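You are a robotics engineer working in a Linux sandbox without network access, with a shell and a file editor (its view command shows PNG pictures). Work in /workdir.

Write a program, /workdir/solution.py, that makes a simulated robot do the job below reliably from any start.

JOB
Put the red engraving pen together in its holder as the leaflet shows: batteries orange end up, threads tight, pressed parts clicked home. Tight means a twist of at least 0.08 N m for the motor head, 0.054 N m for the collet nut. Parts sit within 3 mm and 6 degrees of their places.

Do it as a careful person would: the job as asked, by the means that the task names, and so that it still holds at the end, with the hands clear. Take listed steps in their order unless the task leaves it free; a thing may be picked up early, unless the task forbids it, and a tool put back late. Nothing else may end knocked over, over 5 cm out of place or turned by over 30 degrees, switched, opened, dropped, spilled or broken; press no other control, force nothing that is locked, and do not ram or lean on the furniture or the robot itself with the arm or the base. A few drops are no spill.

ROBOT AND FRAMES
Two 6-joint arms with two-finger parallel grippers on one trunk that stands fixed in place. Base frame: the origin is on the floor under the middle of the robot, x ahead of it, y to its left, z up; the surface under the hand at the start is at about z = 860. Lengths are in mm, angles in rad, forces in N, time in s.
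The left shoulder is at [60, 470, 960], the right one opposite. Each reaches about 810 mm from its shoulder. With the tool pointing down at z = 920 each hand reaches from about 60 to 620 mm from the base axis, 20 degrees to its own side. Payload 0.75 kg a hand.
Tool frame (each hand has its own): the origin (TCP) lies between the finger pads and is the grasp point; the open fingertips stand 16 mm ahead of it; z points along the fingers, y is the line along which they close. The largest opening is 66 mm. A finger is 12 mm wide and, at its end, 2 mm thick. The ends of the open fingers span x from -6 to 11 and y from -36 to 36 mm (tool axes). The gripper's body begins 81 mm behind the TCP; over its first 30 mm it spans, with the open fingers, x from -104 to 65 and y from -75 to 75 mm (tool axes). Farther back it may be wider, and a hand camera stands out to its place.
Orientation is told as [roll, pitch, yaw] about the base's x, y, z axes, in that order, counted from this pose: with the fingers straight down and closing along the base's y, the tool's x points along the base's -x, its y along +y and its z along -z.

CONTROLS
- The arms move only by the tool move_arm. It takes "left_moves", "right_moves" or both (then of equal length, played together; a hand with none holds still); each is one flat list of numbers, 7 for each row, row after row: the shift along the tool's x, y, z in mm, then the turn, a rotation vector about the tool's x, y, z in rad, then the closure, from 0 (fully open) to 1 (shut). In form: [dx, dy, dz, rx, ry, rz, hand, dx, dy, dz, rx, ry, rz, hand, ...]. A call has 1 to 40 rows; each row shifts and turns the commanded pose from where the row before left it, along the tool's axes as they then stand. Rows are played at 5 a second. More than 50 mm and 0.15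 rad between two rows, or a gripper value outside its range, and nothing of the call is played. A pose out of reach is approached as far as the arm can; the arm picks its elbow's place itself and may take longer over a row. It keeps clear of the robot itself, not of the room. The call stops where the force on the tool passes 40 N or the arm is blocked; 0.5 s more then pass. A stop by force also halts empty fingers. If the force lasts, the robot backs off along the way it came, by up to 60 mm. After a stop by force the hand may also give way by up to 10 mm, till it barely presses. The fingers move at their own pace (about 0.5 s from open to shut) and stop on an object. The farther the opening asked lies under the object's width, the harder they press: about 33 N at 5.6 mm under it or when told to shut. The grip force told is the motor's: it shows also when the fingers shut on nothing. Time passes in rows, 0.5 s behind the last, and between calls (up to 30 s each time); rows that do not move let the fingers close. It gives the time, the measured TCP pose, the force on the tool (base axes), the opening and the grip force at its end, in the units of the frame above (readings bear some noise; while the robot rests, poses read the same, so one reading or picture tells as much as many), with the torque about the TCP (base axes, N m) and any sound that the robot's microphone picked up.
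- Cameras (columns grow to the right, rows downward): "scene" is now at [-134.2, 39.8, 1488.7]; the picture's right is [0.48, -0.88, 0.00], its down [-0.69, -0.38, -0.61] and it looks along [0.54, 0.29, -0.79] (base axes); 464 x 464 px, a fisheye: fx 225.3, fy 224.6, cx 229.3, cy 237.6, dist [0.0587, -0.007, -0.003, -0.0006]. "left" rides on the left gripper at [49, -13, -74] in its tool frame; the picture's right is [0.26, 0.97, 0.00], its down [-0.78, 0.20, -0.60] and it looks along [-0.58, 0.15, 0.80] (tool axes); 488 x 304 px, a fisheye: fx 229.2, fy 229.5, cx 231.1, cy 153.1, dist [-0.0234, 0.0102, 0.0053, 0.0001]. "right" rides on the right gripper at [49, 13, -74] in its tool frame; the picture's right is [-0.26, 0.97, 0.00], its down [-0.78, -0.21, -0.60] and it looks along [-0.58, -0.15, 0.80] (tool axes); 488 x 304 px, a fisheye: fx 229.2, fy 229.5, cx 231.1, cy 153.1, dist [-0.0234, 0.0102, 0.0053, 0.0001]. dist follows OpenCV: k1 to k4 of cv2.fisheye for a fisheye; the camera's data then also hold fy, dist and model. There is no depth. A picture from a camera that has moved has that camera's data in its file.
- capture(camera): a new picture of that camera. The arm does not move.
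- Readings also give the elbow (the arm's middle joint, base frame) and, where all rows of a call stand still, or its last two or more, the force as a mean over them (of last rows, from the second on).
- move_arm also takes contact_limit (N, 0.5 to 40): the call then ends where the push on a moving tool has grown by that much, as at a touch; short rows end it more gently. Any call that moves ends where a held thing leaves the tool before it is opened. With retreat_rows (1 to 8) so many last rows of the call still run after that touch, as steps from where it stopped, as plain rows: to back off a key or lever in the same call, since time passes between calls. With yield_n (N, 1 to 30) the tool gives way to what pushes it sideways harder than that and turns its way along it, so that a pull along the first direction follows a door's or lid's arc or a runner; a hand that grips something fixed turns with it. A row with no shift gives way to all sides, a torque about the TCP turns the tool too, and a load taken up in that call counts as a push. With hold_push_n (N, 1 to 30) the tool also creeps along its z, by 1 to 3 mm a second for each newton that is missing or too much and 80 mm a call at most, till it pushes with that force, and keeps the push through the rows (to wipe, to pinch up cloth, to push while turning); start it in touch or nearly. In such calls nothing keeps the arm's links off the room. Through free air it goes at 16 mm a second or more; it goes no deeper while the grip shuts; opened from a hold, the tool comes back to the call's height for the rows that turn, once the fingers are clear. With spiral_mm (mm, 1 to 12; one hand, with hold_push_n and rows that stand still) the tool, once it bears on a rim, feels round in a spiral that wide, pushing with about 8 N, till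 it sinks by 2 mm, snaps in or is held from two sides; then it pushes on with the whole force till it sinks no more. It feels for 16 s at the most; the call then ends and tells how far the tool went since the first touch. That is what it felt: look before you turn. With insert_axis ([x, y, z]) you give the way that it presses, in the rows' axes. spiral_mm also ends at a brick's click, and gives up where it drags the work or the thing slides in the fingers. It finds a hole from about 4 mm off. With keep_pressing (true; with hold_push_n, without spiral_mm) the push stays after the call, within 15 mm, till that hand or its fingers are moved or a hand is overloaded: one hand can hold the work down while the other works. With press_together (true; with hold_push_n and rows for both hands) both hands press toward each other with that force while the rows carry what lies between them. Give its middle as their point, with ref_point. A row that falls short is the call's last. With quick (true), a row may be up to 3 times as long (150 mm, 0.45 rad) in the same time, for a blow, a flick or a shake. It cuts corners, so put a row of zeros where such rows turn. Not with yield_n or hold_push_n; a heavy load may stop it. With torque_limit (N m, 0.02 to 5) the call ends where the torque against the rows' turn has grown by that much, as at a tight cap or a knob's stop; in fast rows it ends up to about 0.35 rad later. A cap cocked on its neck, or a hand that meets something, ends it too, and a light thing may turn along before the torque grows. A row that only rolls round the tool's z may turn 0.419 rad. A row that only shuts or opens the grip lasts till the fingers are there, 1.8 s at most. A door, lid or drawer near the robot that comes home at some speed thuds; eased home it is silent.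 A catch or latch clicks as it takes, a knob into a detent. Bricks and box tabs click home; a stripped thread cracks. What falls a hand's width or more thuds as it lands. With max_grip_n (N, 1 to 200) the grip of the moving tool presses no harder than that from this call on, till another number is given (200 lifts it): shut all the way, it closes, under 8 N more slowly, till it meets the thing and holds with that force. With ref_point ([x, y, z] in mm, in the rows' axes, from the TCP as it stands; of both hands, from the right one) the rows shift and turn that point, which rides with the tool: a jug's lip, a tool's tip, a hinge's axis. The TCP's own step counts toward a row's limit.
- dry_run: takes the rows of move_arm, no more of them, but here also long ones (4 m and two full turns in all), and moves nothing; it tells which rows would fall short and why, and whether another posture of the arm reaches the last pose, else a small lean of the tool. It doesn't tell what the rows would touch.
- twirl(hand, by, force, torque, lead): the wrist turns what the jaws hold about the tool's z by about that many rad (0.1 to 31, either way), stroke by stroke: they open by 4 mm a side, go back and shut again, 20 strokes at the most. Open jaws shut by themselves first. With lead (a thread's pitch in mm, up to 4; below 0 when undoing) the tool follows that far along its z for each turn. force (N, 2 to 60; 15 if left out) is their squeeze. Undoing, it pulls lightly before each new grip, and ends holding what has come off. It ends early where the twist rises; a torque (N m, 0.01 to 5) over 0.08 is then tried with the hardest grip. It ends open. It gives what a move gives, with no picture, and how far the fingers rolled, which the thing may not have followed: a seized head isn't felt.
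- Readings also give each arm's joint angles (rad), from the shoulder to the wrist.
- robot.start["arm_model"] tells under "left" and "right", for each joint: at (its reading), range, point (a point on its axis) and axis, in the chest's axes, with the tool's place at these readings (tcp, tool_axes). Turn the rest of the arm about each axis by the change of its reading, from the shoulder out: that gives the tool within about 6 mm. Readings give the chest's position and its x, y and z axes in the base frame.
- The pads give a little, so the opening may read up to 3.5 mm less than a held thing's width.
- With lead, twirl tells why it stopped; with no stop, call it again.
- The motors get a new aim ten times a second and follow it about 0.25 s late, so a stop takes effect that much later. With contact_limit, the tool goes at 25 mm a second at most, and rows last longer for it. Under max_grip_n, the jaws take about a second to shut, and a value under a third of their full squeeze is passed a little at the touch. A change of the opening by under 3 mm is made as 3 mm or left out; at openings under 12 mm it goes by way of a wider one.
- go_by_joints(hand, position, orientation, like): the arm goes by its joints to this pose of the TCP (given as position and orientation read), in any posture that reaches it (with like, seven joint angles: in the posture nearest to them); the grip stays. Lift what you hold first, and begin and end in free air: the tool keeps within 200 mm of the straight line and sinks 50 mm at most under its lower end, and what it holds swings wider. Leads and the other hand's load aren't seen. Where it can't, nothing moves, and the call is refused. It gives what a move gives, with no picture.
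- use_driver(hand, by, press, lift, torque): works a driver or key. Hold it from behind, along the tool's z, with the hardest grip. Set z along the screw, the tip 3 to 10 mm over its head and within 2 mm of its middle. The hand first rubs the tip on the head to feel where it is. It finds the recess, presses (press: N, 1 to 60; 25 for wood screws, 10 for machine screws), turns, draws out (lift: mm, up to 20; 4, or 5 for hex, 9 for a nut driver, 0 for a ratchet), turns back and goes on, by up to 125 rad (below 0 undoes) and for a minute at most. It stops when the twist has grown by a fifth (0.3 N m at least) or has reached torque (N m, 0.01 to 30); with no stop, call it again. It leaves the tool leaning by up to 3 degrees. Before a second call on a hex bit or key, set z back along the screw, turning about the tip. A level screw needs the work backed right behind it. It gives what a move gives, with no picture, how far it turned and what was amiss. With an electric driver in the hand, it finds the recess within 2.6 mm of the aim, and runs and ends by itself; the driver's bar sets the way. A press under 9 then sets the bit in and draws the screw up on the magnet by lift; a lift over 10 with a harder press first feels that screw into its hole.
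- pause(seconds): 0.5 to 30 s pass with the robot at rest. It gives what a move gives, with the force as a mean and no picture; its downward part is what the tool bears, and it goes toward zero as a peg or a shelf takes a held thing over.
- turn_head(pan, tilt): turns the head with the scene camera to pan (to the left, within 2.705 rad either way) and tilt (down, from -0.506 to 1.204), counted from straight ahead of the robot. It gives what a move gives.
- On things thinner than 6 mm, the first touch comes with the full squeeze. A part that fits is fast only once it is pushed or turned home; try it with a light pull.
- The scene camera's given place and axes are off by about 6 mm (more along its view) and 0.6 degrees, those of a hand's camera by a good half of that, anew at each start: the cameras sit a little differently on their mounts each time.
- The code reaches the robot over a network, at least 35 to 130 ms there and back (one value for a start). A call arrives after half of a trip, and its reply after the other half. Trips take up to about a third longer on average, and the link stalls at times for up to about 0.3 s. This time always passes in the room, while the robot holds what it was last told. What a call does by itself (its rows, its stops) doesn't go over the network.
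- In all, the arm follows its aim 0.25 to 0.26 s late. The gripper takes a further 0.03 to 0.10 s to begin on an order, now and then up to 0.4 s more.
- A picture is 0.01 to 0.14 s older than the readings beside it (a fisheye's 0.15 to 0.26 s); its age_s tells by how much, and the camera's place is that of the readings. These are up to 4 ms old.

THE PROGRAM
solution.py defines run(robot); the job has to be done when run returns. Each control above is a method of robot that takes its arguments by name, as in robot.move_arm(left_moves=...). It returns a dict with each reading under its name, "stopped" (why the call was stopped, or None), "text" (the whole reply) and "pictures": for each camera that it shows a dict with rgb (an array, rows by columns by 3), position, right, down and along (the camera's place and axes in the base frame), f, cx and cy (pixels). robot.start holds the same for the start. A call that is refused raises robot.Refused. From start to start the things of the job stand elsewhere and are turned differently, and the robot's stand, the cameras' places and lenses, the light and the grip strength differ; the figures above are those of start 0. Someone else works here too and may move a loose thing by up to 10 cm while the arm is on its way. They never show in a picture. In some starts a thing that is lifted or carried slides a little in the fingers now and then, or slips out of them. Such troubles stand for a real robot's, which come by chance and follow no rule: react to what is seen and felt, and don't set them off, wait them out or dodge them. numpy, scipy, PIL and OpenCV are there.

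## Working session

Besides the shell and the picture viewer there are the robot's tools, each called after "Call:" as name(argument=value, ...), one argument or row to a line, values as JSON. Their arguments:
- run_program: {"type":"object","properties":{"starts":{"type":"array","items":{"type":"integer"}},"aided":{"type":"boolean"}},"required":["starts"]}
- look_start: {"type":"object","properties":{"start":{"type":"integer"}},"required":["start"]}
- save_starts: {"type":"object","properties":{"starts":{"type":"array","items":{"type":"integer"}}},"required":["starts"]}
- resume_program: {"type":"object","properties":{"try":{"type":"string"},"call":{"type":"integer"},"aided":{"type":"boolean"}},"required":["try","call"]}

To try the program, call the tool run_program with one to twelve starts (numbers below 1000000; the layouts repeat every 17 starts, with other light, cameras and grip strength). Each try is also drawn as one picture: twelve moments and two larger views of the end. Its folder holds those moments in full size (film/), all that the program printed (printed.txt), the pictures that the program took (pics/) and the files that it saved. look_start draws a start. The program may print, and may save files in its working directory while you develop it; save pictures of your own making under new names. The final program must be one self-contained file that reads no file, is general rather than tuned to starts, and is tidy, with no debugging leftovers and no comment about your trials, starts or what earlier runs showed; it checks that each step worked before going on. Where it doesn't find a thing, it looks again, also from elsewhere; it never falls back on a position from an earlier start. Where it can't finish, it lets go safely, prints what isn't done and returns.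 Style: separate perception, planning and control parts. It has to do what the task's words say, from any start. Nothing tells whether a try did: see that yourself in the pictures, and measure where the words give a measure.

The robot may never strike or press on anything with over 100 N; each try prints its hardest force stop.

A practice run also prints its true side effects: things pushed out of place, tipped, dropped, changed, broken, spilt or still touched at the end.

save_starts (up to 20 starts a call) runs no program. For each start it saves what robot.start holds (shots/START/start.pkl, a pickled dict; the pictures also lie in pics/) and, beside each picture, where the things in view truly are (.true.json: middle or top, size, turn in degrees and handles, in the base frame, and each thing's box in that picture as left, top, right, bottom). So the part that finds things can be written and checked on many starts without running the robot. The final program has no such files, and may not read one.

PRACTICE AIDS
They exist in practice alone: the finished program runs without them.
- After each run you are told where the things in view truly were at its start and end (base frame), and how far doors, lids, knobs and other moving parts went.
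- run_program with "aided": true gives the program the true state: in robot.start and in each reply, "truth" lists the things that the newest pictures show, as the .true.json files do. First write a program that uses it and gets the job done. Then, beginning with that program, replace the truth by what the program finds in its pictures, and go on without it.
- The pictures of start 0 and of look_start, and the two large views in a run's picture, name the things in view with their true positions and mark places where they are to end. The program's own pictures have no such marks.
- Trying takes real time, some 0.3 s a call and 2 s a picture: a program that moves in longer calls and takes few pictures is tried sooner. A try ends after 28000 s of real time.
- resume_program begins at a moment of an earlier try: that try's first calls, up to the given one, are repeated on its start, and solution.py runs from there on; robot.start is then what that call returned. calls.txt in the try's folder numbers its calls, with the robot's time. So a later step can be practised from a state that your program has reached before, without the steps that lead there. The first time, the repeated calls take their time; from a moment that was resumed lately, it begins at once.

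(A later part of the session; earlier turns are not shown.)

```bash
cd /workdir && cat dev/a_geom.py dev/b_model.py
```

```text
"""Puts the red engraving pen together in its holder.

Perception fits edge models of the parts to the camera pictures and learns from them how far the arms'
readings are off.  Planning chooses hands, grips and paths that are in reach and clear.  Control moves
the soft arms in closed loop.  The job at the end strings the leaflet's steps together and checks each.
Lengths are in mm, angles in rad, and poses are 4 x 4 matrices in the base frame unless said otherwise.
"""
import copy
import itertools
from typing import NamedTuple

import cv2
import numpy as np
from scipy.spatial import ConvexHull
from scipy.spatial.transform import Rotation

# ======================================================================================================
# Geometry
# ======================================================================================================

DEG = np.pi / 180
UP = np.array([0., 0., 1.])
FINGERS_DOWN = np.diag([-1., 1., -1.])


class Trouble(Exception):
    """A step did not work out."""


def norm(v):
    return np.linalg.norm(v, axis=-1)


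def unit(v):
    return v / (norm(v)[..., None] + 1e-12)


def wrap(angle):
    return (angle + np.pi) % (2 * np.pi) - np.pi


def rot(vector):
    return cv2.Rodrigues(np.asarray(vector, float))[0]


def rot_x(a):
    return rot([a, 0, 0])


def rot_y(a):
    return rot([0, a, 0])


def rot_z(a):
    return rot([0, 0, a])


def rotvec(R):
    return Rotation.from_matrix(R).as_rotvec()


def swing(a, b):
    """The shortest rotation vector that takes direction a to direction b."""
    axis = np.cross(a, b)
    return unit(axis) * np.arctan2(norm(axis), a @ b)


def pose(p=(0, 0, 0), R=np.eye(3)):
    T = np.eye(4)
    T[:3, :3], T[:3, 3] = R, p
    return T


def inverse(T):
    return np.linalg.inv(T)


def apply(T, points):
    return np.asarray(points, float) @ T[:3, :3].T + T[:3, 3]


def shifted(T, by):
    return pose(T[:3, 3] + by, T[:3, :3])


def nudged(T, twist, about=None):
    """T shifted by twist[:3] and turned by twist[3:] about its own origin or the given point."""
    centre = T[:3, 3] if about is None else about
    R = rot(twist[3:])
    return pose(centre + R @ (T[:3, 3] - centre) + twist[:3], R @ T[:3, :3])


def twist_between(A, B):
    return np.r_[B[:3, 3] - A[:3, 3], rotvec(B[:3, :3] @ A[:3, :3].T)]


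def lever(offset):
    """Turns a twist about one point into the same twist about a point that lies this far from it."""
    M = np.eye(6)
    M[:3, 3:] = np.cross(offset, np.eye(3))
    return M


def both(R):
    """Applies a rotation to both halves of a twist."""
    return np.kron(np.eye(2), R)


def leaning(azimuth, tilt):
    """Tool axes with the fingers leaning from straight down toward the azimuth, the camera below them."""
    return rot_z(azimuth) @ rot_y(-tilt) @ FINGERS_DOWN


def heading(v):
    return np.arctan2(v[1], v[0])


class Linkage:
    """Kinematics of one arm.  Joints: waist, shoulder, elbow, forearm roll, wrist pitch, tool turn."""
    UPPER, CRANK, FORE, HAND = 305.85, 0.196, 300., 199.7
    FLANGE = np.array([[0., 0., 1.], [0., 1., 0.], [-1., 0., 0.]])
    LOW = np.array([-3.05, -1.81, 0.04, -3.05, -1.83, -3.05])
    HIGH = np.array([3.05, 1.22, 3.10, 3.05, 2.19, 3.05])

    def __init__(self, side, shoulder):
        self.shoulder = shoulder
        self.mirror = 1 if side == 'right' else -1
        self.signs = np.array([self.mirror, 1, 1, self.mirror, 1, self.mirror])

    def from_reading(self, angles):
        return np.delete(angles, 2) * self.signs

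    def to_reading(self, q):
        return np.insert(q * self.signs, 2, 0.)

    def chain(self, q):
        """The tool's pose, and a point on each joint's axis with that axis."""
        waist = rot_z(q[0])
        elbow = self.shoulder + waist @ rot_y(q[1] + self.CRANK)[:, 2] * self.UPPER
        fore = waist @ rot_y(q[1] + q[2] - np.pi / 2)
        wrist = elbow + fore[:, 0] * self.FORE
        rolled = fore @ rot_x(q[3])
        R = rolled @ rot_y(q[4]) @ rot_x(q[5]) @ self.FLANGE
        points = np.array([self.shoulder, self.shoulder, elbow, wrist, wrist, wrist])
        axes = np.array([UP, waist[:, 1], waist[:, 1], fore[:, 0], rolled[:, 1], R[:, 2]])
        return pose(wrist + R[:, 2] * self.HAND, R), points, axes

    def forward(self, q):
        return self.chain(q)[0]

    def jacobian(self, q):
        T, points, axes = self.chain(q)
        return np.vstack([np.cross(axes, T[:3, 3] - points).T, axes.T])

    def slack(self, T):
        """How much farther the arm could stretch at this pose."""
        return self.UPPER + self.FORE - norm(T[:3, 3] - T[:3, 2] * self.HAND - self.shoulder)

    def solve(self, T, near=np.zeros(6)):
        """The joint angles for a pose, with the wrist as near to the given angles as can be, or None."""
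        w = T[:3, 3] - T[:3, 2] * self.HAND - self.shoulder
        d = norm(w)
        if not 100 < d < self.UPPER + self.FORE:
            return None
        upper = np.arccos((self.UPPER ** 2 + d * d - self.FORE ** 2) / (2 * self.UPPER * d))
        fore = np.arccos((self.FORE ** 2 + d * d - self.UPPER ** 2) / (2 * self.FORE * d))
        slope = np.arccos(w[2] / d)
        arm = [heading(w), slope - upper - self.CRANK, upper + fore + self.CRANK]
        M = (rot_z(arm[0]) @ rot_y(slope + fore - np.pi / 2)).T @ T[:3, :3] @ self.FLANGE.T
        pitch = np.arccos(np.clip(M[0, 0], -1, 1))
        options = [np.array(arm + [np.arctan2(s * M[1, 0], -s * M[2, 0]), s * pitch,
                                   np.arctan2(s * M[0, 1], s * M[0, 2])]) for s in (1, -1)]
        options = [q for q in options if (q > self.LOW).all() and (q < self.HIGH).all()]
        return min(options, key=lambda q: abs(q[3] - near[3]), default=None)


# ======================================================================================================
# Models of the things
# ======================================================================================================

def stations(length, spacing):
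    """Evenly spread fractions of a line, as a column."""
    n = max(2, int(round(length / spacing)))
    return ((np.arange(n) + .5) / n)[:, None]


class Hull:
    """A convex solid that hides things and is in the way.  `lines` pair the corners whose edges show."""

    def __init__(self, corners, lines=()):
        self.corners, self.lines = np.array(corners, float), lines
        self.planes = np.unique(ConvexHull(self.corners).equations.round(6), axis=0)

    def edges(self, eye):
        lines = [(self.corners[i], self.corners[j] - self.corners[i]) for i, j in self.lines]
        return [(start + line * stations(norm(line), 15), unit(line) + 0 * stations(norm(line), 15), 1.)
                for start, line in lines]

    def hides(self, points, eye, grow):
        height = points @ self.planes[:, :3].T + self.planes[:, 3] - grow
        rate = (eye - points) @ self.planes[:, :3].T + 1e-9
        crossing = -height / rate
        return (np.where(rate < 0, crossing, 0).max(1).clip(0) < np.where(rate > 0, crossing, 1).min(1).clip(None, 1))

    def distance(self, points):
        return (points @ self.planes[:, :3].T + self.planes[:, 3]).max(1)

    def surface(self, spacing):
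        """Points over the solid's skin, for clearance checks."""
        hull = ConvexHull(self.corners)
        points = [self.corners]
        for a, b, c in self.corners[hull.simplices]:
            n = int(max(norm(a - b), norm(b - c), norm(c - a)) / spacing) + 1
            points.append([a + (b - a) * i / n + (c - a) * j / n for i in range(n + 1) for j in range(n + 1 - i)])
        points = np.vstack(points)
        return points[np.sort(np.unique(np.round(points / spacing * 1.5), axis=0, return_index=True)[1])]


class Box(Hull):
    """A box whose edges may be rounded; a rounded edge shows only where it bounds the outline."""

    def __init__(self, low, high, fillet=0., spacing=5., trust=1., foot=1.):
        super().__init__(list(itertools.product(*zip(low, high))))
        self.low, self.high = np.array(low, float), np.array(high, float)
        self.fillet, self.spacing, self.trust, self.foot = fillet, spacing, trust, foot

    def edges(self, eye):
        found = []
        for a, i, j in itertools.product(range(3) if self.trust else (), (-1, 1), (-1, 1)):
            b, c = (a + 1) % 3, (a + 2) % 3
            start, along = self.low.copy(), np.eye(3)[a]
            start[b] = self.high[b] if i > 0 else self.low[b]
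            start[c] = self.high[c] if j > 0 else self.low[c]
            trust = self.trust * (self.foot if a != 2 and start[2] == self.low[2] else 1)
            view = eye - start
            faces = int(view[b] * i > 0) + int(view[c] * j > 0)
            if not trust or faces == 0 or (faces == 2 and self.fillet):
                continue
            out = unit(np.array([-view[c], view[b]]))
            start[[b, c]] += self.fillet * (out * np.sign(out @ [i, j]) - [i, j])
            length = self.high[a] - self.low[a] - 2 * self.fillet
            points = start + along * (self.fillet + length * stations(length, self.spacing))
            found.append((points, np.tile(along, (len(points), 1)), trust))
        return found

    def hides(self, points, eye, grow):
        return super().hides(points, eye, grow - 0.45 * self.fillet * (grow < 0))

    def distance(self, points):
        beyond = np.maximum(self.low - points, points - self.high)
        return norm(beyond.clip(0)) + beyond.max(1).clip(None, 0)


class Round:
    """A turned solid about an upright axis: bands (z0, r0, z1, r1), and rims (z, r) that show as circles."""

    def __init__(self, bands, rims, at=(0, 0, 0), spacing=2.5, trust=1., clear=False):
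        self.bands, self.rims, self.at = bands, rims, np.array(at, float)
        self.spacing, self.trust, self.clear = spacing, trust, clear

    def edges(self, eye):
        eye = eye - self.at
        found = []
        for z0, r0, z1, r1 in self.bands:
            grazing = (r0 + (r1 - r0) / (z1 - z0) * (eye[2] - z0)) / (norm(eye[:2]) + 1e-9)
            for a in heading(eye) + np.arccos(grazing) * np.array([-1, 1]) if abs(grazing) < 1 else ():
                start = np.array([r0 * np.cos(a), r0 * np.sin(a), z0])
                line = np.array([r1 * np.cos(a), r1 * np.sin(a), z1]) - start
                points = self.at + start + line * stations(norm(line), self.spacing)
                found.append((points, np.tile(unit(line), (len(points), 1)), self.trust))
        for z, r in self.rims:
            a = heading(eye) + 2 * np.pi * stations(2 * np.pi * max(r, 3), self.spacing)[:, 0]
            points = self.at + np.c_[r * np.cos(a), r * np.sin(a), z + 0 * a]
            found.append((points, np.c_[-np.sin(a), np.cos(a), 0 * a], self.trust * .5))
        return found

    def hides(self, points, eye, grow):
        sight, points = eye - points + 1e-9, points - self.at
        hidden = np.zeros(len(points), bool)
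        for z0, r0, z1, r1 in () if self.clear else self.bands:
            ends = (np.array([[z0 - grow], [z1 + grow]]) - points[:, 2]) / sight[:, 2]
            first, last = ends.min(0).clip(0), ends.max(0).clip(None, 1)
            taper = (r1 - r0) / (z1 - z0)
            radius, widening = r0 + grow + taper * (points[:, 2] - z0), taper * sight[:, 2]
            a = (sight[:, :2] ** 2).sum(1) - widening ** 2
            b = (points[:, :2] * sight[:, :2]).sum(1) - radius * widening
            c = (points[:, :2] ** 2).sum(1) - radius ** 2
            t = np.array([first, last, np.clip(-b / a.clip(1e-9), first, last)])
            hidden |= (last > first) & (((a * t + 2 * b) * t + c).min(0) < 0)
        return hidden

    def distance(self, points):
        points = points - self.at
        radius, z = norm(points[:, :2]), points[:, 2]
        beyond = np.array([[radius - max(r0, r1), np.maximum(z0 - z, z - z1)] for z0, r0, z1, r1 in self.bands])
        return (np.linalg.norm(beyond.clip(0), axis=1) + beyond.max(1).clip(None, 0)).min(0)

    def surface(self, spacing):
        a = np.arange(8) * np.pi / 4
        return self.at + np.vstack([np.c_[r * np.cos(a), r * np.sin(a), z + 0 * a] for z0, r0, z1, r1 in self.bands
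                                    for z, r in np.linspace([z0, r0], [z1, r1], int((z1 - z0) / spacing) + 2)])


class Squashed:
    """A round solid that is pressed to an oval along a level direction."""

    def __init__(self, shape, azimuth, share):
        self.shape, self.scale = shape, rot_z(azimuth) @ np.diag([share, 1, 1]) @ rot_z(-azimuth)
        self.back = np.linalg.inv(self.scale)

    def edges(self, eye):
        return [(points @ self.scale, unit(tangents @ self.scale), trust)
                for points, tangents, trust in self.shape.edges(eye @ self.back)]

    def hides(self, points, eye, grow):
        return self.shape.hides(points @ self.back, eye @ self.back, grow)

    def distance(self, points):
        return self.shape.distance(points @ self.back)


class Body:
    """A rigid thing.  `place` is its pose in the frame of what carries it: a hand, a body or nothing."""

    def __init__(self, name, shapes, place=np.eye(4), carrier=None):
        self.name, self.shapes, self.place, self.carrier = name, shapes, place, carrier

    @property
    def pose(self):
        return self.place if self.carrier is None else self.carrier.pose @ self.place

    def put(self, T, carrier):
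        self.place = T if carrier is None else inverse(carrier.pose) @ T
        self.carrier = carrier

    def rides_on(self, other):
        return self is other or self.carrier is other or (isinstance(self.carrier, Body) and self.carrier.rides_on(other))

    def point(self, height):
        return apply(self.pose, UP * height)

    def distance(self, points):
        local = apply(inverse(self.pose), points)
        return np.min([shape.distance(local) for shape in self.shapes], 0)


TABLE_Z = 860.
BOARD_TOP = 9.

# The board's frame lies on the table under its middle; each part's frame lies in the middle of its foot.
BOARD = [Box((-89, -177.2, 0), (89, 177.2, BOARD_TOP), spacing=12, trust=.3),
         Box((-26.5, 72, BOARD_TOP), (69, 171.5, 22.7), spacing=8, trust=.5, foot=.5),
         Round([(0, 7.95, 16, 7.95)], [(0, 7.95), (16, 7.95)], at=(-39.9, -91.7, BOARD_TOP), spacing=4),
         Round([(0, 8.8, 7.8, 8.8)], [(0, 8.8), (7.8, 8.8)], at=(45, -152.7, BOARD_TOP), spacing=5, trust=.5),
         Round([(0, 6.6, 7.8, 6.6)], [(0, 6.6), (7.8, 6.6)], at=(-40, -152.5, BOARD_TOP), spacing=5, trust=.5)]
HOLDER = [Box((-44.5, -44.5, 0), (44.5, 44.5, 12), fillet=2, foot=.3),
          Box((-18.85, -18.85, 12), (18.85, 18.85, 41.9), spacing=4, foot=.5),
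          Box((-11.35, -11.35, 41.85), (11.35, 11.35, 41.9), spacing=4, foot=0)]
HOLDER_AT = (20, 0, BOARD_TOP)
LEAFLET = [Hull([(x, y, z) for x, z in ((-97, 0), (38, 265), (97, 0)) for y in (-210, 210)],
                [(0, 1), (0, 2), (1, 3), (2, 3), (1, 5)])]
BACKDROP = [Box((250, -900, 0), (600, 600, 450), trust=0)]


# Shades are the log of a colour over the board's: its green, then its red and its blue less the green.
WOOD, YELLOW, BLACK, GLASS = (0, 0, 0), (.13, .02, -.67), (-1.25, -.04, .15), (.1, -.14, .2)
RED, ORANGE, GREEN = (-1.05, .78, .08), (-.73, .54, -.28), (-1.1, -.2, -.2)
STEEL, BRASS = (-.36, 0, .07), (-.62, .17, -.7)


class Part(Body):
    """A part of the pen: its model, its shades at some heights, and its place on the board if it has one."""
    CELL = [Round([(0, 5.05, 42.8, 5.05)], [(0, 5.05), (30.8, 5.05), (42.8, 5.05)])], {20: GREEN, 8: GREEN, 37: ORANGE}
    KINDS = {
        'barrel': ([Box((-10.8, -10.8, 0), (10.8, 10.8, 86), fillet=2.5, spacing=3),
                    Round([(86, 8.05, 95.8, 8.05)], [(95.8, 8.05), (95.8, 6.3)], spacing=2)],
                   {48: RED, 5: RED}, (48.15, 93.8, 9)),
        'first battery': (*CELL, (48.3, 148.8, 9)),
        'second battery': (*CELL, (-6.6, 148.8, 9)),
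        'motor head': ([Round([(0, 11.4, 16, 11.4), (16, 9.45, 43, 9.45), (43, 3.5, 66, 3.5)],
                              [(0, 11.4), (16, 9.45), (43, 9.1), (66, 3.5)], spacing=2)],
                       {32: STEEL, 8: BLACK, 55: BRASS}, (45, -91.9, 9)),
        'sleeve': ([Round([(0, 12.9, 28, 12.9)], [(0, 12.7), (0, 9.8), (28, 12.7), (28, 9.8)])], {14: BLACK}, None),
        'nose ring': ([Round([(0, 12.7, 5, 12.7), (5, 12.7, 9, 10.45)], [(0, 12.7), (9, 10.45), (9, 3.65)], spacing=2)],
                      {3: RED}, (-59.7, 55, 9)),
        'burr': ([Round([(0, 1.17, 38, 1.17)], [(18.5, 1.17), (21.5, 1.17)], spacing=1.5)],
                 {25: STEEL}, (-39.9, -91.7, 14)),
        'collet nut': ([Round([(0, 6.9, 12, 6.9), (12, 6.9, 15.5, 5)], [(0, 6.9), (15.5, 5)], spacing=1.5)],
                       {7: BRASS}, (-63.5, 112, 9)),
        'cap': ([Round([(0, 10, 44, 10), (44, 10, 46.3, 8)], [(0, 10), (46.3, 8)], clear=True),
                 Round([(0, 8, 43.6, 8)], [(43.6, 8)], trust=.6, clear=True)], {23: GLASS, 10: GLASS, 36: GLASS}, None),
    }

    def __init__(self, name):
        self.whole, self.shades, self.home = self.KINDS[name]
        super().__init__(name, self.whole)
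        self.skin = np.vstack([shape.surface(8) for shape in self.whole])
        self.radius, _, self.length = self.skin.max(0)
        self.shade, self.square = next(iter(self.shades.values())), isinstance(self.whole[0], Box)
        self.turns = np.arange(0, 360, 90 if self.square else 10) * DEG

    @property
    def middle(self):
        return self.point(self.length / 2)

    @property
    def top(self):
        return apply(self.pose, self.skin)[:, 2].max()

    def reversed(self, T):
        """The pose in which the part's ends have changed places."""
        return T @ pose(UP * self.length, rot_x(np.pi))

    def squash(self, direction, width):
        """Notes that the part is pressed to that width along the direction."""
        self.shapes = [Squashed(self.whole[0], heading(direction @ self.pose[:3, :3]), min(1., width / 2 / self.radius))]

    def stances(self, placed=False):
        """For standing and for lying: the height of the part's middle, and its poses with that above the origin.

        These are the poses that look different, or with `placed` those in which a hand may set it down.
        """
        turns = range(0, 360, 30) if placed else range(0, 90, 15 if self.square else 90)
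        standing = [pose(R=rot_z(a * DEG)) for a in turns]
        lying = [pose(UP * self.radius, rot_z(a * DEG) @ rot_y(np.pi / 2)) @ pose(-UP * self.length / 2)
                 for a in range(0, 360, 30 if placed else 12)]
        return ([(self.length / 2, standing)] * bool(self.length < 10 * self.radius)
                + [(self.radius, lying)] * bool(placed or self.length > 1.5 * self.radius))


class Gripper:
    """The shape of a hand in its tool frame."""
    TIP = np.array([3.8, 0, 15.4])
    FINGER = Hull([(-.7, 0, 15.4), (8.3, 0, 15.4), (-.7, 2.6, 15.4), (8.9, 2.6, 15.4), (-26, 7, -52), (19, 6.5, -48),
                   (20, 26, -39), (-22, 26, -39)])
    KNUCKLE = Box((-29, 7, -72), (29, 32, -42), trust=0)
    # Edges of one finger that its own camera sees: start, end, number of samples, least contrast.
    OUTLINE = [((-.71, .05, 15.37), (8.25, .1, 15.44), 4, 8), ((-.71, .05, 15.37), (-20.13, 5.43, -38.35), 14, 8),
               ((9.33, 3.13, 13.55), (19.22, 23.86, -35.07), 14, 8), ((2.62, 2.08, -1.93), (-14.41, 6.6, -50.12), 10, 1.5),
               ((2.62, 2.08, -1.93), (9.74, 5.56, -37.92), 10, 1.5)]

    def __init__(self, mount):
        x, y, z = mount[:3, 3]
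        self.frame = [Box((-32, -76, -103), (24, 76, -70), trust=0), Box((-107, -25, -137), (-30, 25, -85), trust=0),
                      Box((-38, -32, -225), (32, 32, -100), trust=0)]
        self.camera = Box((20, y - 13, z - 22), (x + 19, y + 13, z + 8), trust=0)
        self.frame_skin = np.vstack([box.surface(22) for box in self.frame] + [self.camera.surface(14)])
        self.finger_skin = np.vstack([self.FINGER.surface(6), self.KNUCKLE.surface(16)])

    @staticmethod
    def jaws(width):
        """Frames of the two fingers; the second is mirrored."""
        return [pose((0, side * width / 2, 0), np.diag([1., side, 1.])) for side in (1, -1)]

    def solids(self, T, width, camera=True):
        """The hand's solids with their poses."""
        return ([(shape, T @ jaw) for jaw in self.jaws(width) for shape in (self.FINGER, self.KNUCKLE)]
                + [(shape, T) for shape in self.frame + [self.camera] * camera])

    def fingers_skin(self, width):
        return np.vstack([apply(jaw, self.finger_skin) for jaw in self.jaws(width)])
```

```bash
cd /workdir && cat dev/c_see.py
```

```text
# ======================================================================================================
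# Perception
# ======================================================================================================

def camera_pose(data):
    axes = np.array([data['right'], data['down'], data['along']]).T
    return pose(data['position'], Rotation.from_matrix(axes).as_matrix())


def spread(shift, turn):
    """Covariance of a twist from standard deviations in mm and degrees."""
    return np.diag(np.r_[np.ones(3) * shift, np.ones(3) * turn * DEG] ** 2)


def spread_about(frame, shift, turn):
    """The same for a twist along the axes of a frame and about its origin, as seen by what the frame lies in."""
    M = lever(-frame[:3, 3]) @ both(frame[:3, :3])
    return M @ spread(shift, turn) @ M.T


class Picture:
    """A fisheye picture.  The camera sits at `mount` on `base`, which is known within `doubt`.

    `arm` is the arm that bears the camera, and `blockers` are the other hand's solids with their poses.
    """
    RIM = 246

    def __init__(self, data, base, mount, doubt, arm=None, blockers=()):
        self.focal, self.centre = np.array([data['f'], data['fy']]), np.array([data['cx'], data['cy']])
        self.dist = np.array(data['dist'])
        self.rgb = np.asarray(data['rgb'])
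        self.image = cv2.GaussianBlur(self.rgb.astype('f4'), (0, 0), .7)
        self.base, self.mount, self.doubt, self.arm = base, mount, doubt, arm
        self.width, self.blockers = arm.width if arm else None, blockers
        self.tensors, self.wood = {}, None

    @property
    def camera(self):
        return self.base @ self.mount

    @property
    def eye(self):
        return self.camera[:3, 3]

    def stretch(self, angle):
        return 1 + np.polyval(np.r_[self.dist[::-1], 0], angle * angle)

    def project(self, points):
        p = apply(inverse(self.camera), points)
        off_axis = norm(p[..., :2]) + 1e-9
        angle = np.arctan2(off_axis, p[..., 2]).clip(0, 1.6)
        return self.centre + self.focal * p[..., :2] * (angle * self.stretch(angle) / off_axis)[..., None]

    def ray(self, pixels):
        p = (pixels - self.centre) / self.focal
        angle = radius = norm(p)
        for _ in range(8):
            angle = radius / self.stretch(angle)
        return np.concatenate([unit(p) * np.sin(angle)[..., None], np.cos(angle)[..., None]], -1) @ self.camera[:3, :3].T

    def inside(self, pixels):
        return ((pixels > 3).all(-1) & (pixels < np.array(self.rgb.shape[1::-1]) - 4).all(-1)
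                & (norm(pixels - self.centre) < self.RIM))

    def sees(self, points, bodies, hands=True):
        """Which points are in the picture, and hidden neither by the bodies nor by the hands."""
        solids = [(shape, body.pose, -.3) for body in bodies for shape in body.shapes]
        if hands and self.arm:
            solids += [(shape, T, .6) for shape, T in self.arm.gripper.solids(self.base, self.width, False)]
            solids += [(shape, T, 1.5) for shape, T in self.blockers]
        seen = self.inside(self.project(points))
        for shape, T, grow in solids:
            back = inverse(T)
            seen[seen] = ~shape.hides(apply(back, points[seen]), apply(back, self.eye), grow)
        return seen

    def trace(self, points, tangents):
        """Pixels of points on edges, the edges' normals there, and which of them are of use."""
        pixels = self.project(points)
        along = self.project(points + .1 * tangents) - pixels
        usable = self.inside(pixels) & (norm(along) * norm(points - self.eye) > .025 * self.focal[0])
        return pixels, unit(along)[..., ::-1] * [1, -1], usable

    def sample(self, pixels, image=None):
        image = self.image if image is None else image
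        flat = pixels.reshape(-1, 2).astype('f4')
        grid = np.pad(flat, ((0, 1000 - len(flat) % 1000), (0, 0))).reshape(-1, 1000, 2)
        values = cv2.remap(image, grid, None, cv2.INTER_LINEAR, borderMode=cv2.BORDER_REPLICATE)
        return values.reshape(-1, *image.shape[2:])[:len(flat)].reshape(*pixels.shape[:-1], *image.shape[2:])

    def paleness(self, pixels):
        """1 where the picture is white or light grey, -1 where it is coloured, 0 where it is dark."""
        colours = self.sample(pixels)
        low, high = colours.min(-1), colours.max(-1)
        return (high > .5 * np.quantile(self.image, .9)) * ((low > .65 * high) * 1. - (low < .5 * high))

    def shades(self, points):
        log = np.log((self.sample(self.project(points)) + 10) / (self.wood + 10))
        return np.stack([log[..., 1], log[..., 0] - log[..., 1], log[..., 2] - log[..., 1]], -1)

    def has_shade(self, points, shade):
        """Whether the points look more like that shade than like the board or the table."""
        shades = self.shades(points)
        wanted, *grounds = (norm((shades - other) / (.25, .1, .15)) for other in (shade, WOOD, YELLOW))
        return wanted < np.min(grounds, 0).clip(None, 3)

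    def tensor(self, blur):
        """The direction of the edge at each pixel, near full strength for all but faint edges."""
        if blur not in self.tensors:
            gx, gy = cv2.Sobel(self.image, cv2.CV_32F, 1, 0) / 8, cv2.Sobel(self.image, cv2.CV_32F, 0, 1) / 8
            tensor = np.dstack([(gx * gx).sum(2), (gx * gy).sum(2), (gy * gy).sum(2)])
            tensor /= (np.sqrt(tensor[..., 0] + tensor[..., 2]) + 4)[..., None] ** 2
            self.tensors[blur] = cv2.GaussianBlur(tensor, (0, 0), blur)
        return self.tensors[blur]

    def agreement(self, pixels, normals, blur):
        """Near 1 where the picture has an edge with that normal, near 0 or below elsewhere."""
        a, b = normals[..., 0], normals[..., 1]
        weights = np.stack([a * a - b * b / 2, 3 * a * b, b * b - a * a / 2], -1)
        return (self.sample(pixels, self.tensor(blur)) * weights).sum(-1)

    def find_edges(self, pixels, normals, reach):
        """How far along each normal the likeliest edge lies, and its contrast."""
        steps = np.arange(-reach - 1.5, reach + 1.6, .5)
        lines = pixels[:, None] + steps[:, None] * normals[:, None]
        sideways = (normals[:, ::-1] * [1, -1])[:, None]
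        profile = sum(self.sample(lines + k * sideways) for k in (-1, 0, 1)) / 3
        slope = norm(profile[:, 2:] - profile[:, :-2])
        before, here, after = slope[:, :-2], slope[:, 1:-1], slope[:, 2:]
        merit = ((here >= before) & (here > after)) * np.sqrt(here) * np.exp(-(steps[2:-2] / reach) ** 2)
        best = np.arange(len(pixels)), merit.argmax(1)
        fine = .25 * (before - after)[best] / (before - 2 * here + after)[best].clip(None, -1e-6)
        found = merit[best] > 0
        return np.where(found, steps[2:-2][best[1]] + fine, 0), here[best] * found

    def sensitivity(self, points, pixels, normals):
        """How many pixels each point moves along its normal for a mm along each axis."""
        return np.stack([((self.project(points + 1e-3 * e) - pixels) * normals).sum(1) for e in np.eye(3)], 1) * 1e3


class Calibration:
    """A Kalman filter for how a hand's true pose differs from what its motors tell.

    The state holds the joints' offsets, the sag of three joints, a twist of the arm's foot about the
    middle of the work, and a small twist of the hand that takes up what is left and wanders as it moves.
    """
    PRIOR = np.r_[[.04] * 6, [.012] * 3, 13, 10, 3, .004, .004, .03, 1.5, 1.5, 1.5, .005, .005, .005]
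    WANDER = spread(.9, .25)
    PIVOT = np.array([400., 0., TABLE_Z])

    def __init__(self, linkage):
        self.linkage, self.state, self.last_seen = linkage, np.zeros(len(self.PRIOR)), None
        self.cov = np.diag(self.PRIOR ** 2)

    def loads(self, q):
        T, points, axes = self.linkage.chain(q)
        return np.diag(-np.cross(axes, T[:3, 3] - 100 * T[:3, 2] - points)[:, 2] / 300)[:, [1, 2, 4]]

    def offsets(self, q):
        return self.state[:6] + self.loads(q) @ self.state[6:9]

    def frames(self):
        return nudged(np.eye(4), self.state[9:15], self.PIVOT), nudged(np.eye(4), self.state[15:])

    def true(self, q, read=None):
        """The true pose at motor angles q.  `read` is the pose that the motors tell, if finer than q."""
        foot, hand = self.frames()
        finer = np.eye(4) if read is None else inverse(self.linkage.forward(q)) @ read
        return foot @ self.linkage.forward(q + self.offsets(q)) @ finer @ hand

    def joints(self, q):
        """Where the joints truly are."""
        return apply(self.frames()[0], self.linkage.chain(q + self.offsets(q))[1])

    def motors(self, T, near=np.zeros(6)):
        """The motor angles that truly give the pose, or None."""
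        foot, hand = self.frames()
        q = self.linkage.solve(inverse(foot) @ T @ inverse(hand), near)
        return None if q is None else q - self.offsets(q)

    def jacobian(self, q):
        T, joints = self.true(q), self.linkage.jacobian(q + self.offsets(q))
        return np.hstack([joints, joints @ self.loads(q), lever(T[:3, 3] - self.PIVOT), both(T[:3, :3])])

    def doubt(self, q):
        """The covariance of the true pose, for a picture taken now."""
        moved = 1. if self.last_seen is None else min(1., .05 + 8 * np.abs(q - self.last_seen).max())
        self.cov[15:, 15:] += self.WANDER * moved
        self.last_seen = q
        J = self.jacobian(q)
        return J @ self.cov @ J.T

    def learn(self, q, correction, left):
        """Takes in that a picture moved the pose at q by this twist and left this covariance."""
        J = self.jacobian(q)
        before = J @ self.cov @ J.T
        gain = self.cov @ J.T @ np.linalg.inv(before)
        self.state = self.state + gain @ correction
        self.cov = self.cov - gain @ (before - left) @ gain.T


class Outline:
    """The edge points of all things, or of the wanted ones, that one picture should show."""

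    def __init__(self, picture, bodies, wanted=None, hands=True):
        eye, rows = picture.eye, []
        for body in wanted or bodies:
            T = body.pose
            rows += [(apply(T, points), tangents @ T[:3, :3].T, np.full(len(points), trust), np.full(len(points), body))
                     for shape in body.shapes for points, tangents, trust in shape.edges(apply(inverse(T), eye))]
        points, tangents, trust, owner = (np.concatenate(column) for column in zip(*rows))
        pixels, normals, seen = picture.trace(points, tangents)
        seen &= picture.sees(points, bodies, hands)
        crowding = (norm(picture.project(points + 2.5 * tangents) - pixels) / 3).clip(0, 1)
        self.points, self.tangents, self.trust, self.owner, self.pixels, self.normals = (
            column[seen] for column in (points, tangents, trust * crowding, owner, pixels, normals))

    def thin(self, most):
        every = len(self.points) // most + 1
        vars(self).update({name: column[::every] for name, column in vars(self).items()})

    def matches(self, picture, moves, blur):
        """How well the points lie on the picture's edges after each of these moves."""
        turns = moves[:, :3, :3].transpose(0, 2, 1)
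        pixels, normals, usable = picture.trace(self.points @ turns + moves[:, None, :3, 3], self.tangents @ turns)
        return (picture.agreement(pixels, normals, blur) * usable) @ self.trust


def robust_weights(offsets, contrast, reach):
    return (contrast > 2) * (contrast / 10).clip(0, 1) / (1 + (offsets / (.3 * reach)) ** 2) / .6 ** 2


class Eyes:
    """Fits the models of the things to pictures."""
    NEAR, FAR = (3, 2, 1.5, 1.5), (7, 5, 4, 3, 2, 1.5, 1.5)
    DRAWS = np.random.default_rng(0).normal(size=(600, 6)) * np.linspace(0, 2, 600)[:, None]

    def __init__(self, bodies):
        self.bodies = bodies

    def outline(self, picture, wanted=None):
        return Outline(picture, self.bodies, wanted)

    def score(self, pictures, wanted=None):
        """How well the pictures show these bodies, or all, where they are thought to be: from about 0 to 0.7."""
        total, weight = 0., 1.
        for picture in pictures:
            seen = self.outline(picture, wanted)
            offsets, contrast = picture.find_edges(seen.pixels, seen.normals, 2)
            match = picture.agreement(seen.pixels, seen.normals, .5) * np.exp(-offsets ** 2) * (contrast > 2)
            total, weight = total + match @ seen.trust, weight + seen.trust.sum()
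        return total / weight

    def fit(self, pictures, loose, reaches=NEAR):
        """Moves the loose cameras and bodies until the models' edges lie on those of the pictures.

        `loose` gives for each picture or body a covariance, a body's in its own frame, and the pose about
        which that holds.  Returns the covariance of each after the fit.
        """
        size = 6 * len(loose)
        for reach in reaches:
            H, b = np.zeros((size, size)), np.zeros(size)
            frames = [mover.base if isinstance(mover, Picture) else mover.pose for mover in loose]
            for picture in pictures:
                seen = self.outline(picture)
                offsets, contrast = picture.find_edges(seen.pixels, seen.normals, reach)
                pull = picture.sensitivity(seen.points, seen.pixels, seen.normals)
                J = np.hstack([np.hstack([pull, np.cross(seen.points - T[:3, 3], pull)])
                               * (self.carried(seen.owner, mover) - (mover is picture))[:, None]
                               for mover, T in zip(loose, frames)])
                weighted = J.T * seen.trust * robust_weights(offsets, contrast, reach)
                H, b = H + weighted @ J, b + weighted @ offsets
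            for k, (T, (mover, (cov, home))) in enumerate(zip(frames, loose.items())):
                if isinstance(mover, Body):
                    home = T @ inverse(mover.place) @ home
                    cov = both(home[:3, :3]) @ cov @ both(home[:3, :3]).T
                block, information = slice(6 * k, 6 * k + 6), np.linalg.inv(cov)
                H[block, block] += information
                b[block] += information @ twist_between(T, home)
            for mover, T, step in zip(loose, frames, np.linalg.solve(H, b).reshape(-1, 6)):
                if isinstance(mover, Body):
                    mover.place = mover.place @ inverse(T) @ nudged(T, step)
                else:
                    self.move_camera(mover, nudged(T, step))
        cov = np.linalg.inv(H)
        return {mover: cov[6 * k:6 * k + 6, 6 * k:6 * k + 6] for k, mover in enumerate(loose)}

    def refine(self, pictures, body, cov):
        """Searches for the body within the covariance and fits it, with the cameras where they are."""
        loose = {body: (cov, body.place)}
        self.search(pictures, body, cov, 2.)
        self.fit(pictures, loose, (4, *self.NEAR))

    def carried(self, owners, mover):
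        """1 for each edge point that moves with this body, or with the hand of this picture."""
        carrier = mover.arm if isinstance(mover, Picture) else mover
        riders = {body for body in self.bodies if carrier is not None and body.rides_on(carrier)}
        return np.array([owner in riders for owner in owners], float)

    @staticmethod
    def move_camera(picture, base):
        picture.base = base
        if picture.arm and picture.arm.latest is picture:
            picture.arm.pose = base

    def aim_camera(self, picture, widen=1.):
        """Finds the camera's pose within its doubt, from the things that it doesn't carry.  Returns score and covariance."""
        prior, eye = picture.base, picture.eye
        seen = self.outline(picture, [body for body in self.bodies if not body.rides_on(picture.arm)])
        if len(seen.points) < 30:
            return 0., picture.doubt
        seen.thin(160)
        middle = np.average(seen.points, 0, seen.trust)
        moves = np.array([prior @ inverse(nudged(prior, twist))
                          for twist in self.DRAWS @ np.linalg.cholesky(picture.doubt).T * widen])
        strays, pixel = np.array([apply(move, middle) for move in moves]) - eye, picture.project(middle)
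        span = np.clip(2.5 * (picture.project(eye + strays) - pixel).std(0).max(), 6, 80)

        def pinned(at, chosen):
            """The chosen moves of the scene, turned about the eye so that its middle shows at that pixel."""
            ray = picture.ray(at)
            return np.array([nudged(move, np.r_[0, 0, 0, swing(stray, ray)], eye)
                             for move, stray in zip(moves[chosen], strays[chosen])])

        blur, peaks = max(2., span // 20), []
        shifts = level_grid((0, 0, 0), span, span, blur)[:, :2]
        for move in pinned(pixel, slice(0, 450, int(700 / span))):
            pixels, normals, _ = picture.trace(apply(move, seen.points), seen.tangents @ move[:3, :3].T)
            scores = picture.agreement(pixels + shifts[:, None], normals, blur) @ seen.trust
            peaks.append((scores.max(), pixel + shifts[scores.argmax()]))
        starts = []
        for _, at in sorted(peaks, key=lambda peak: -peak[0])[:1 + int(span // 25)]:
            options = pinned(at, slice(None))
            scores = seen.matches(picture, options, blur) - .1 * (self.DRAWS ** 2).sum(1)
            starts += [inverse(move) @ prior for move in options[np.argsort(-scores)[:1 + int(span > 12)]]]
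        results = []
        for start in starts:
            self.move_camera(picture, start)
            cov = self.fit([picture], {picture: (picture.doubt, prior)}, self.FAR)[picture]
            results.append((self.score([picture]), picture.base, cov))
        score, base, cov = max(results, key=lambda result: result[0])
        self.move_camera(picture, base)
        return score, cov

    def search(self, pictures, body, cov, blur=1.2):
        """Moves the body to the pose that suits the pictures best, among poses spread as the covariance says."""
        twists = self.DRAWS @ np.linalg.cholesky(cov).T
        T, riders = body.pose, [other for other in self.bodies if other.rides_on(body)]
        moves = np.array([T @ nudged(np.eye(4), twist) for twist in twists]) @ inverse(T)
        scores = sum(self.outline(picture, riders).matches(picture, moves, blur) for picture in pictures)
        body.place = body.place @ nudged(np.eye(4), twists[np.argmax(scores - .1 * (self.DRAWS ** 2).sum(1))])

    def scan(self, pictures, wanted, attitudes, spots, cell, blur=1.2):
        """Tries the first of the wanted bodies, which bears the rest, in each attitude at each spot.

        Returns the best score and pose for each cell of spots, the best cell first.
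        """
        cells, found = np.unique((spots - spots.min(0, initial=1e4)) // cell, axis=0, return_inverse=True)[1].ravel(), []
        others = [body for body in self.bodies if body not in wanted]
        for here in (spots[cells == k] for k in set(cells)):
            middle, options = here.mean(0), []
            useful = sorted((picture for picture in pictures if picture.sees(here + 8 * UP, others).mean() > .5),
                            key=lambda picture: norm(picture.eye - middle))[:3]
            shifts = [picture.project(here) - picture.project(middle) for picture in useful]
            for attitude in attitudes if useful else ():
                wanted[0].put(shifted(attitude, middle), None)
                outlines = [Outline(picture, wanted, hands=False) for picture in useful]
                scores = sum(picture.agreement(seen.pixels + shift[:, None], seen.normals, blur) @ seen.trust
                             for picture, seen, shift in zip(useful, outlines, shifts))
                scores = scores / (sum(seen.trust.sum() for seen in outlines) + 5)
                options.append((scores.max(), shifted(attitude, here[scores.argmax()])))
            found += sorted(options, key=lambda option: -option[0])[:1]
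        return sorted(found, key=lambda option: -option[0])


class Finder:
    """Finds a part that stands or lies somewhere on the board or the table."""

    def __init__(self, eyes, board):
        self.eyes, self.board = eyes, board

    def balance(self, picture):
        """Takes the board's colour in the picture as the measure for shades."""
        points = apply(self.board.pose, level_grid((0, 0, BOARD_TOP + .5), 80, 170, 10))
        seen = picture.sees(points, self.eyes.bodies)
        picture.wood = np.median(picture.sample(picture.project(points[seen] if seen.any() else points)), 0)

    def grounded(self, spots):
        """The spots, set on whatever flat top lies there."""
        heights = np.full(len(spots), TABLE_Z)
        for body in self.eyes.bodies:
            local = apply(inverse(body.pose), spots)[:, :2]
            for box in body.shapes[:2] if not isinstance(body, Part) else ():
                over = ((local > box.low[:2]) & (local < box.high[:2])).all(1)
                heights[over] = heights[over].clip(body.point(box.high[2])[2])
        return np.c_[spots[:, :2], heights]

    def likeness(self, views, part, middles, axis):
        """How much more the views show the part's shades on it than around it, were its middle at these points."""
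        total = count = 0
        for picture, seen in views:
            aside, on, around = unit(np.cross(axis, picture.eye - middles))[:, None], [], []
            for height, shade in part.shades.items():
                centres = (middles + axis * (height - part.length / 2))[:, None]
                on.append(picture.has_shade(centres + aside * part.radius * [[-.4], [0], [.4]], shade))
                around.append(picture.has_shade(centres + aside * (part.radius + 5) * [[-1], [1]], shade))
            ends = middles[:, None] + np.outer((-1, 1), axis) * (part.length / 2 + part.radius + 4)
            around.append(picture.has_shade(ends, part.shade))
            total = total + seen * (np.hstack(on).mean(1) - 1.5 * np.hstack(around).mean(1))
            count = count + seen
        return total / (count + .7)

    def views(self, pictures, part, middles):
        others = [body for body in self.eyes.bodies if body is not part]
        return [(picture, picture.sees(middles, others)) for picture in pictures]

    def candidates(self, pictures, part, spots):
        """The few poses at these spots that suit the part's shades best."""
        others, found = [body for body in self.eyes.bodies if body is not part], []
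        for height, attitudes in part.stances():
            middles = spots + UP * height
            views = self.views(pictures, part, middles)
            votes = sum(seen * (picture.has_shade(middles, part.shade) - .5) for picture, seen in views)
            keep = (votes > 0) & (np.min([body.distance(middles) for body in others], 0) > .4 * min(height, part.radius))
            views = [(picture, seen[keep]) for picture, seen in views]
            scores = np.max([self.likeness(views, part, middles[keep], T[:3, 2]) for T in attitudes[::2]], 0)
            likely = spots[keep][scores > scores.max(initial=.6) - .4]
            found += [(self.merit(pictures, part, T, edges), T) for edges, T in self.eyes.scan(pictures, [part], attitudes, likely, 20)]
        return [T for _, T in sorted(found, key=lambda option: -option[0])[:5]]

    def merit(self, pictures, part, T, edges):
        middle = apply(T, [UP * part.length / 2])
        return (edges + .1) * self.likeness(self.views(pictures, part, middle), part, middle, T[:3, 2])[0]

    @staticmethod
    def doubt(part):
        return spread_about(pose(UP * part.length / 2, part.pose[:3, :3].T), (2, 2, 1.5), (3, 3, 8))

    def find(self, pictures, part, spots):
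        """Puts the part where the pictures show it best, among these spots.  Returns how well they do."""
        results = [(0., part.pose)]
        for start in self.candidates(pictures, part, self.grounded(spots)):
            part.put(start, None)
            views = self.views(pictures, part, part.middle[None])
            useful = sorted((picture for picture, seen in views if seen[0]), key=lambda picture: norm(picture.eye - start[:3, 3]))[:4]
            self.eyes.refine(useful, part, self.doubt(part))
            results.append((self.merit(pictures, part, part.pose, self.eyes.score(useful, [part])), part.pose))
        score, part.place = max(results, key=lambda result: result[0])
        return score

    def upside_down(self, pictures, cap):
        """Evidence, in standard errors, that the clear cap's open end is where its model has the closed one.

        Through the open end one wall tints the ground, and two do so everywhere else.
        """
        axis, disc, evidence, weight = cap.pose[:3, 2], level_grid((0, 0, 0), 4.5, 4.5, 1.5) @ cap.pose[:3, :3].T, [0, 0], [0, 0]
        for picture, (k, way) in itertools.product(pictures, enumerate((-1, 1))):
            end = cap.point(k * cap.length)
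            facing = abs(unit(picture.eye - end) @ axis)
            reach = way * axis * (2 + 16 * facing / np.sqrt(1 - facing ** 2))
            patches = end + disc + np.array([-reach, 0 * reach, reach])[:, None]
            if norm(reach) < 30 and picture.sees(patches.reshape(-1, 3) + 2 * UP, self.eyes.bodies).mean() > .9:
                wall, mouth, ground = np.median(picture.shades(patches) @ (0, -1, 1), 1)
                trust = min(wall - ground, .5) ** 2 * (wall > ground) * min(facing * 2000 / norm(picture.eye - end), 4) ** 2
                evidence[k] += trust * np.clip((wall - mouth) / (wall - ground), -.2, .7)
                weight[k] += trust
        clearness = (np.array(evidence) + .1) / (np.array(weight) + .5)
        return (clearness[1] - clearness[0]) * np.sqrt(sum(weight)) / .3


def locate_camera_on_hand(picture):
    """The camera's true pose in the tool frame, from the outlines of the open fingers, and the share of them found."""
    rows = [(apply(jaw, start + np.subtract(end, start) * ((np.arange(n) + 1) / (n + 1))[:, None]),
             np.tile(jaw[:3, :3] @ unit(np.subtract(end, start)), (n, 1)), np.full(n, least))
            for jaw in Gripper.jaws(picture.width) for start, end, n, least in Gripper.OUTLINE]
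    points, tangents, least = (np.concatenate(column) for column in zip(*rows))
    picture, given = copy.copy(picture), picture.mount
    picture.base = np.eye(4)
    shifts = np.array(list(itertools.product(np.arange(-11, 11.1), np.arange(-7, 7.1), np.arange(-13, 13.1))))
    pixels, normals, usable = picture.trace(points - shifts[:, None], tangents)
    picture.mount = shifted(given, shifts[(picture.agreement(pixels, normals, 1.5) * usable).sum(1).argmax()])
    information = np.linalg.inv(spread(5, .25))
    for reach in Eyes.FAR[2:]:
        pixels, normals, usable = picture.trace(points, tangents)
        offsets, contrast = picture.find_edges(pixels, normals, reach)
        pull = picture.sensitivity(points, pixels, normals)
        J = -np.hstack([pull, np.cross(points - picture.eye, pull)])
        weighted = J.T * usable * (contrast > least) / (1 + (offsets / (.25 * reach)) ** 2) / .5 ** 2
        step = np.linalg.solve(information + weighted @ J,
                               information @ twist_between(picture.mount, given) + weighted @ offsets)
        picture.mount = nudged(picture.mount, step)
    return picture.mount, ((contrast > least) & (np.abs(offsets) < .7))[usable & (least > 2)].mean()


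def level_grid(centre, half_x, half_y, pitch):
    """Spots on a level rectangle."""
    x, y = np.meshgrid(np.arange(-half_x, half_x + .1, pitch), np.arange(-half_y, half_y + .1, pitch))
    return np.c_[x.ravel(), y.ravel(), 0 * x.ravel()] + centre


def settle_on_table(picture, bodies, candidates):
    """Fits the first of the bodies from each candidate pose and leaves it at the best.  Returns the score there."""
    eyes, results = Eyes(bodies), [(0., bodies[0].place)]
    for _, bodies[0].place in candidates[:5]:
        eyes.fit([picture], {bodies[0]: (spread((10, 10, .01), (.01, .01, 5)), bodies[0].place)}, (2, 1.5, 1.5))
        results.append((eyes.score([picture]), bodies[0].place))
    score, bodies[0].place = max(results, key=lambda result: result[0])
    return score


def find_board(picture, board, holder):
    """Finds the parts board in a picture from the head, by its edges around the dark holder."""
    spots = level_grid((430, 0, TABLE_Z), 230, 350, 4)
    ring = np.array([rot_z(a)[:, 0] for a in np.arange(12) * np.pi / 6])
    inner, outer = (picture.sample(picture.project(spots[:, None] + ring * r + UP * 20)).max(-1) for r in (28, 72))
    spots = spots[np.median(inner, 1) < .6 * np.quantile(outer, .3, axis=1)]
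    attitudes = [pose(R=rot_z(yaw * DEG)) @ pose(-holder.place[:3, 3] * [1, 1, 0]) for yaw in range(-180, 180, 5)]
    candidates = Eyes([]).scan([picture], [board, holder], attitudes, spots, 80, 1.)
    return settle_on_table(picture, [board, holder], candidates)


def find_leaflet(picture, leaflet):
    """Finds the leaflet, which faces the robot: a white printed sheet with the coloured table before and beside it."""
    spots = level_grid((430, 0, TABLE_Z), 230, 700, 5)
    foot, top = LEAFLET[0].corners[[0, 2]] * [1, 0, 1]
    sheet = np.vstack([level_grid(point, 0, 180, 60) for point in np.linspace(foot, top, 12)[1::2]])
    table = np.vstack([level_grid(foot - (15, 0, 0), 0, 180, 60), level_grid(foot + (15, 230, 0), 15, 0, 15)])
    sheet, table = (picture.project(spots[:, None] + points) for points in (sheet, table))
    printed = picture.sample(sheet, picture.tensor(3.))[..., ::2].sum(-1) > .15
    merit = (printed * picture.paleness(sheet).clip(0) + 2 * picture.paleness(sheet).clip(None, 0)).mean(1)
    merit -= .5 * picture.paleness(table).mean(1)
    attitudes = [pose(R=rot_z(yaw * DEG)) for yaw in np.arange(-30, 31, 2.5)]
    candidates = Eyes([]).scan([picture], [leaflet], attitudes, spots[merit >= merit.max() - .25], 30, 1.)
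    return settle_on_table(picture, [leaflet], candidates)
```

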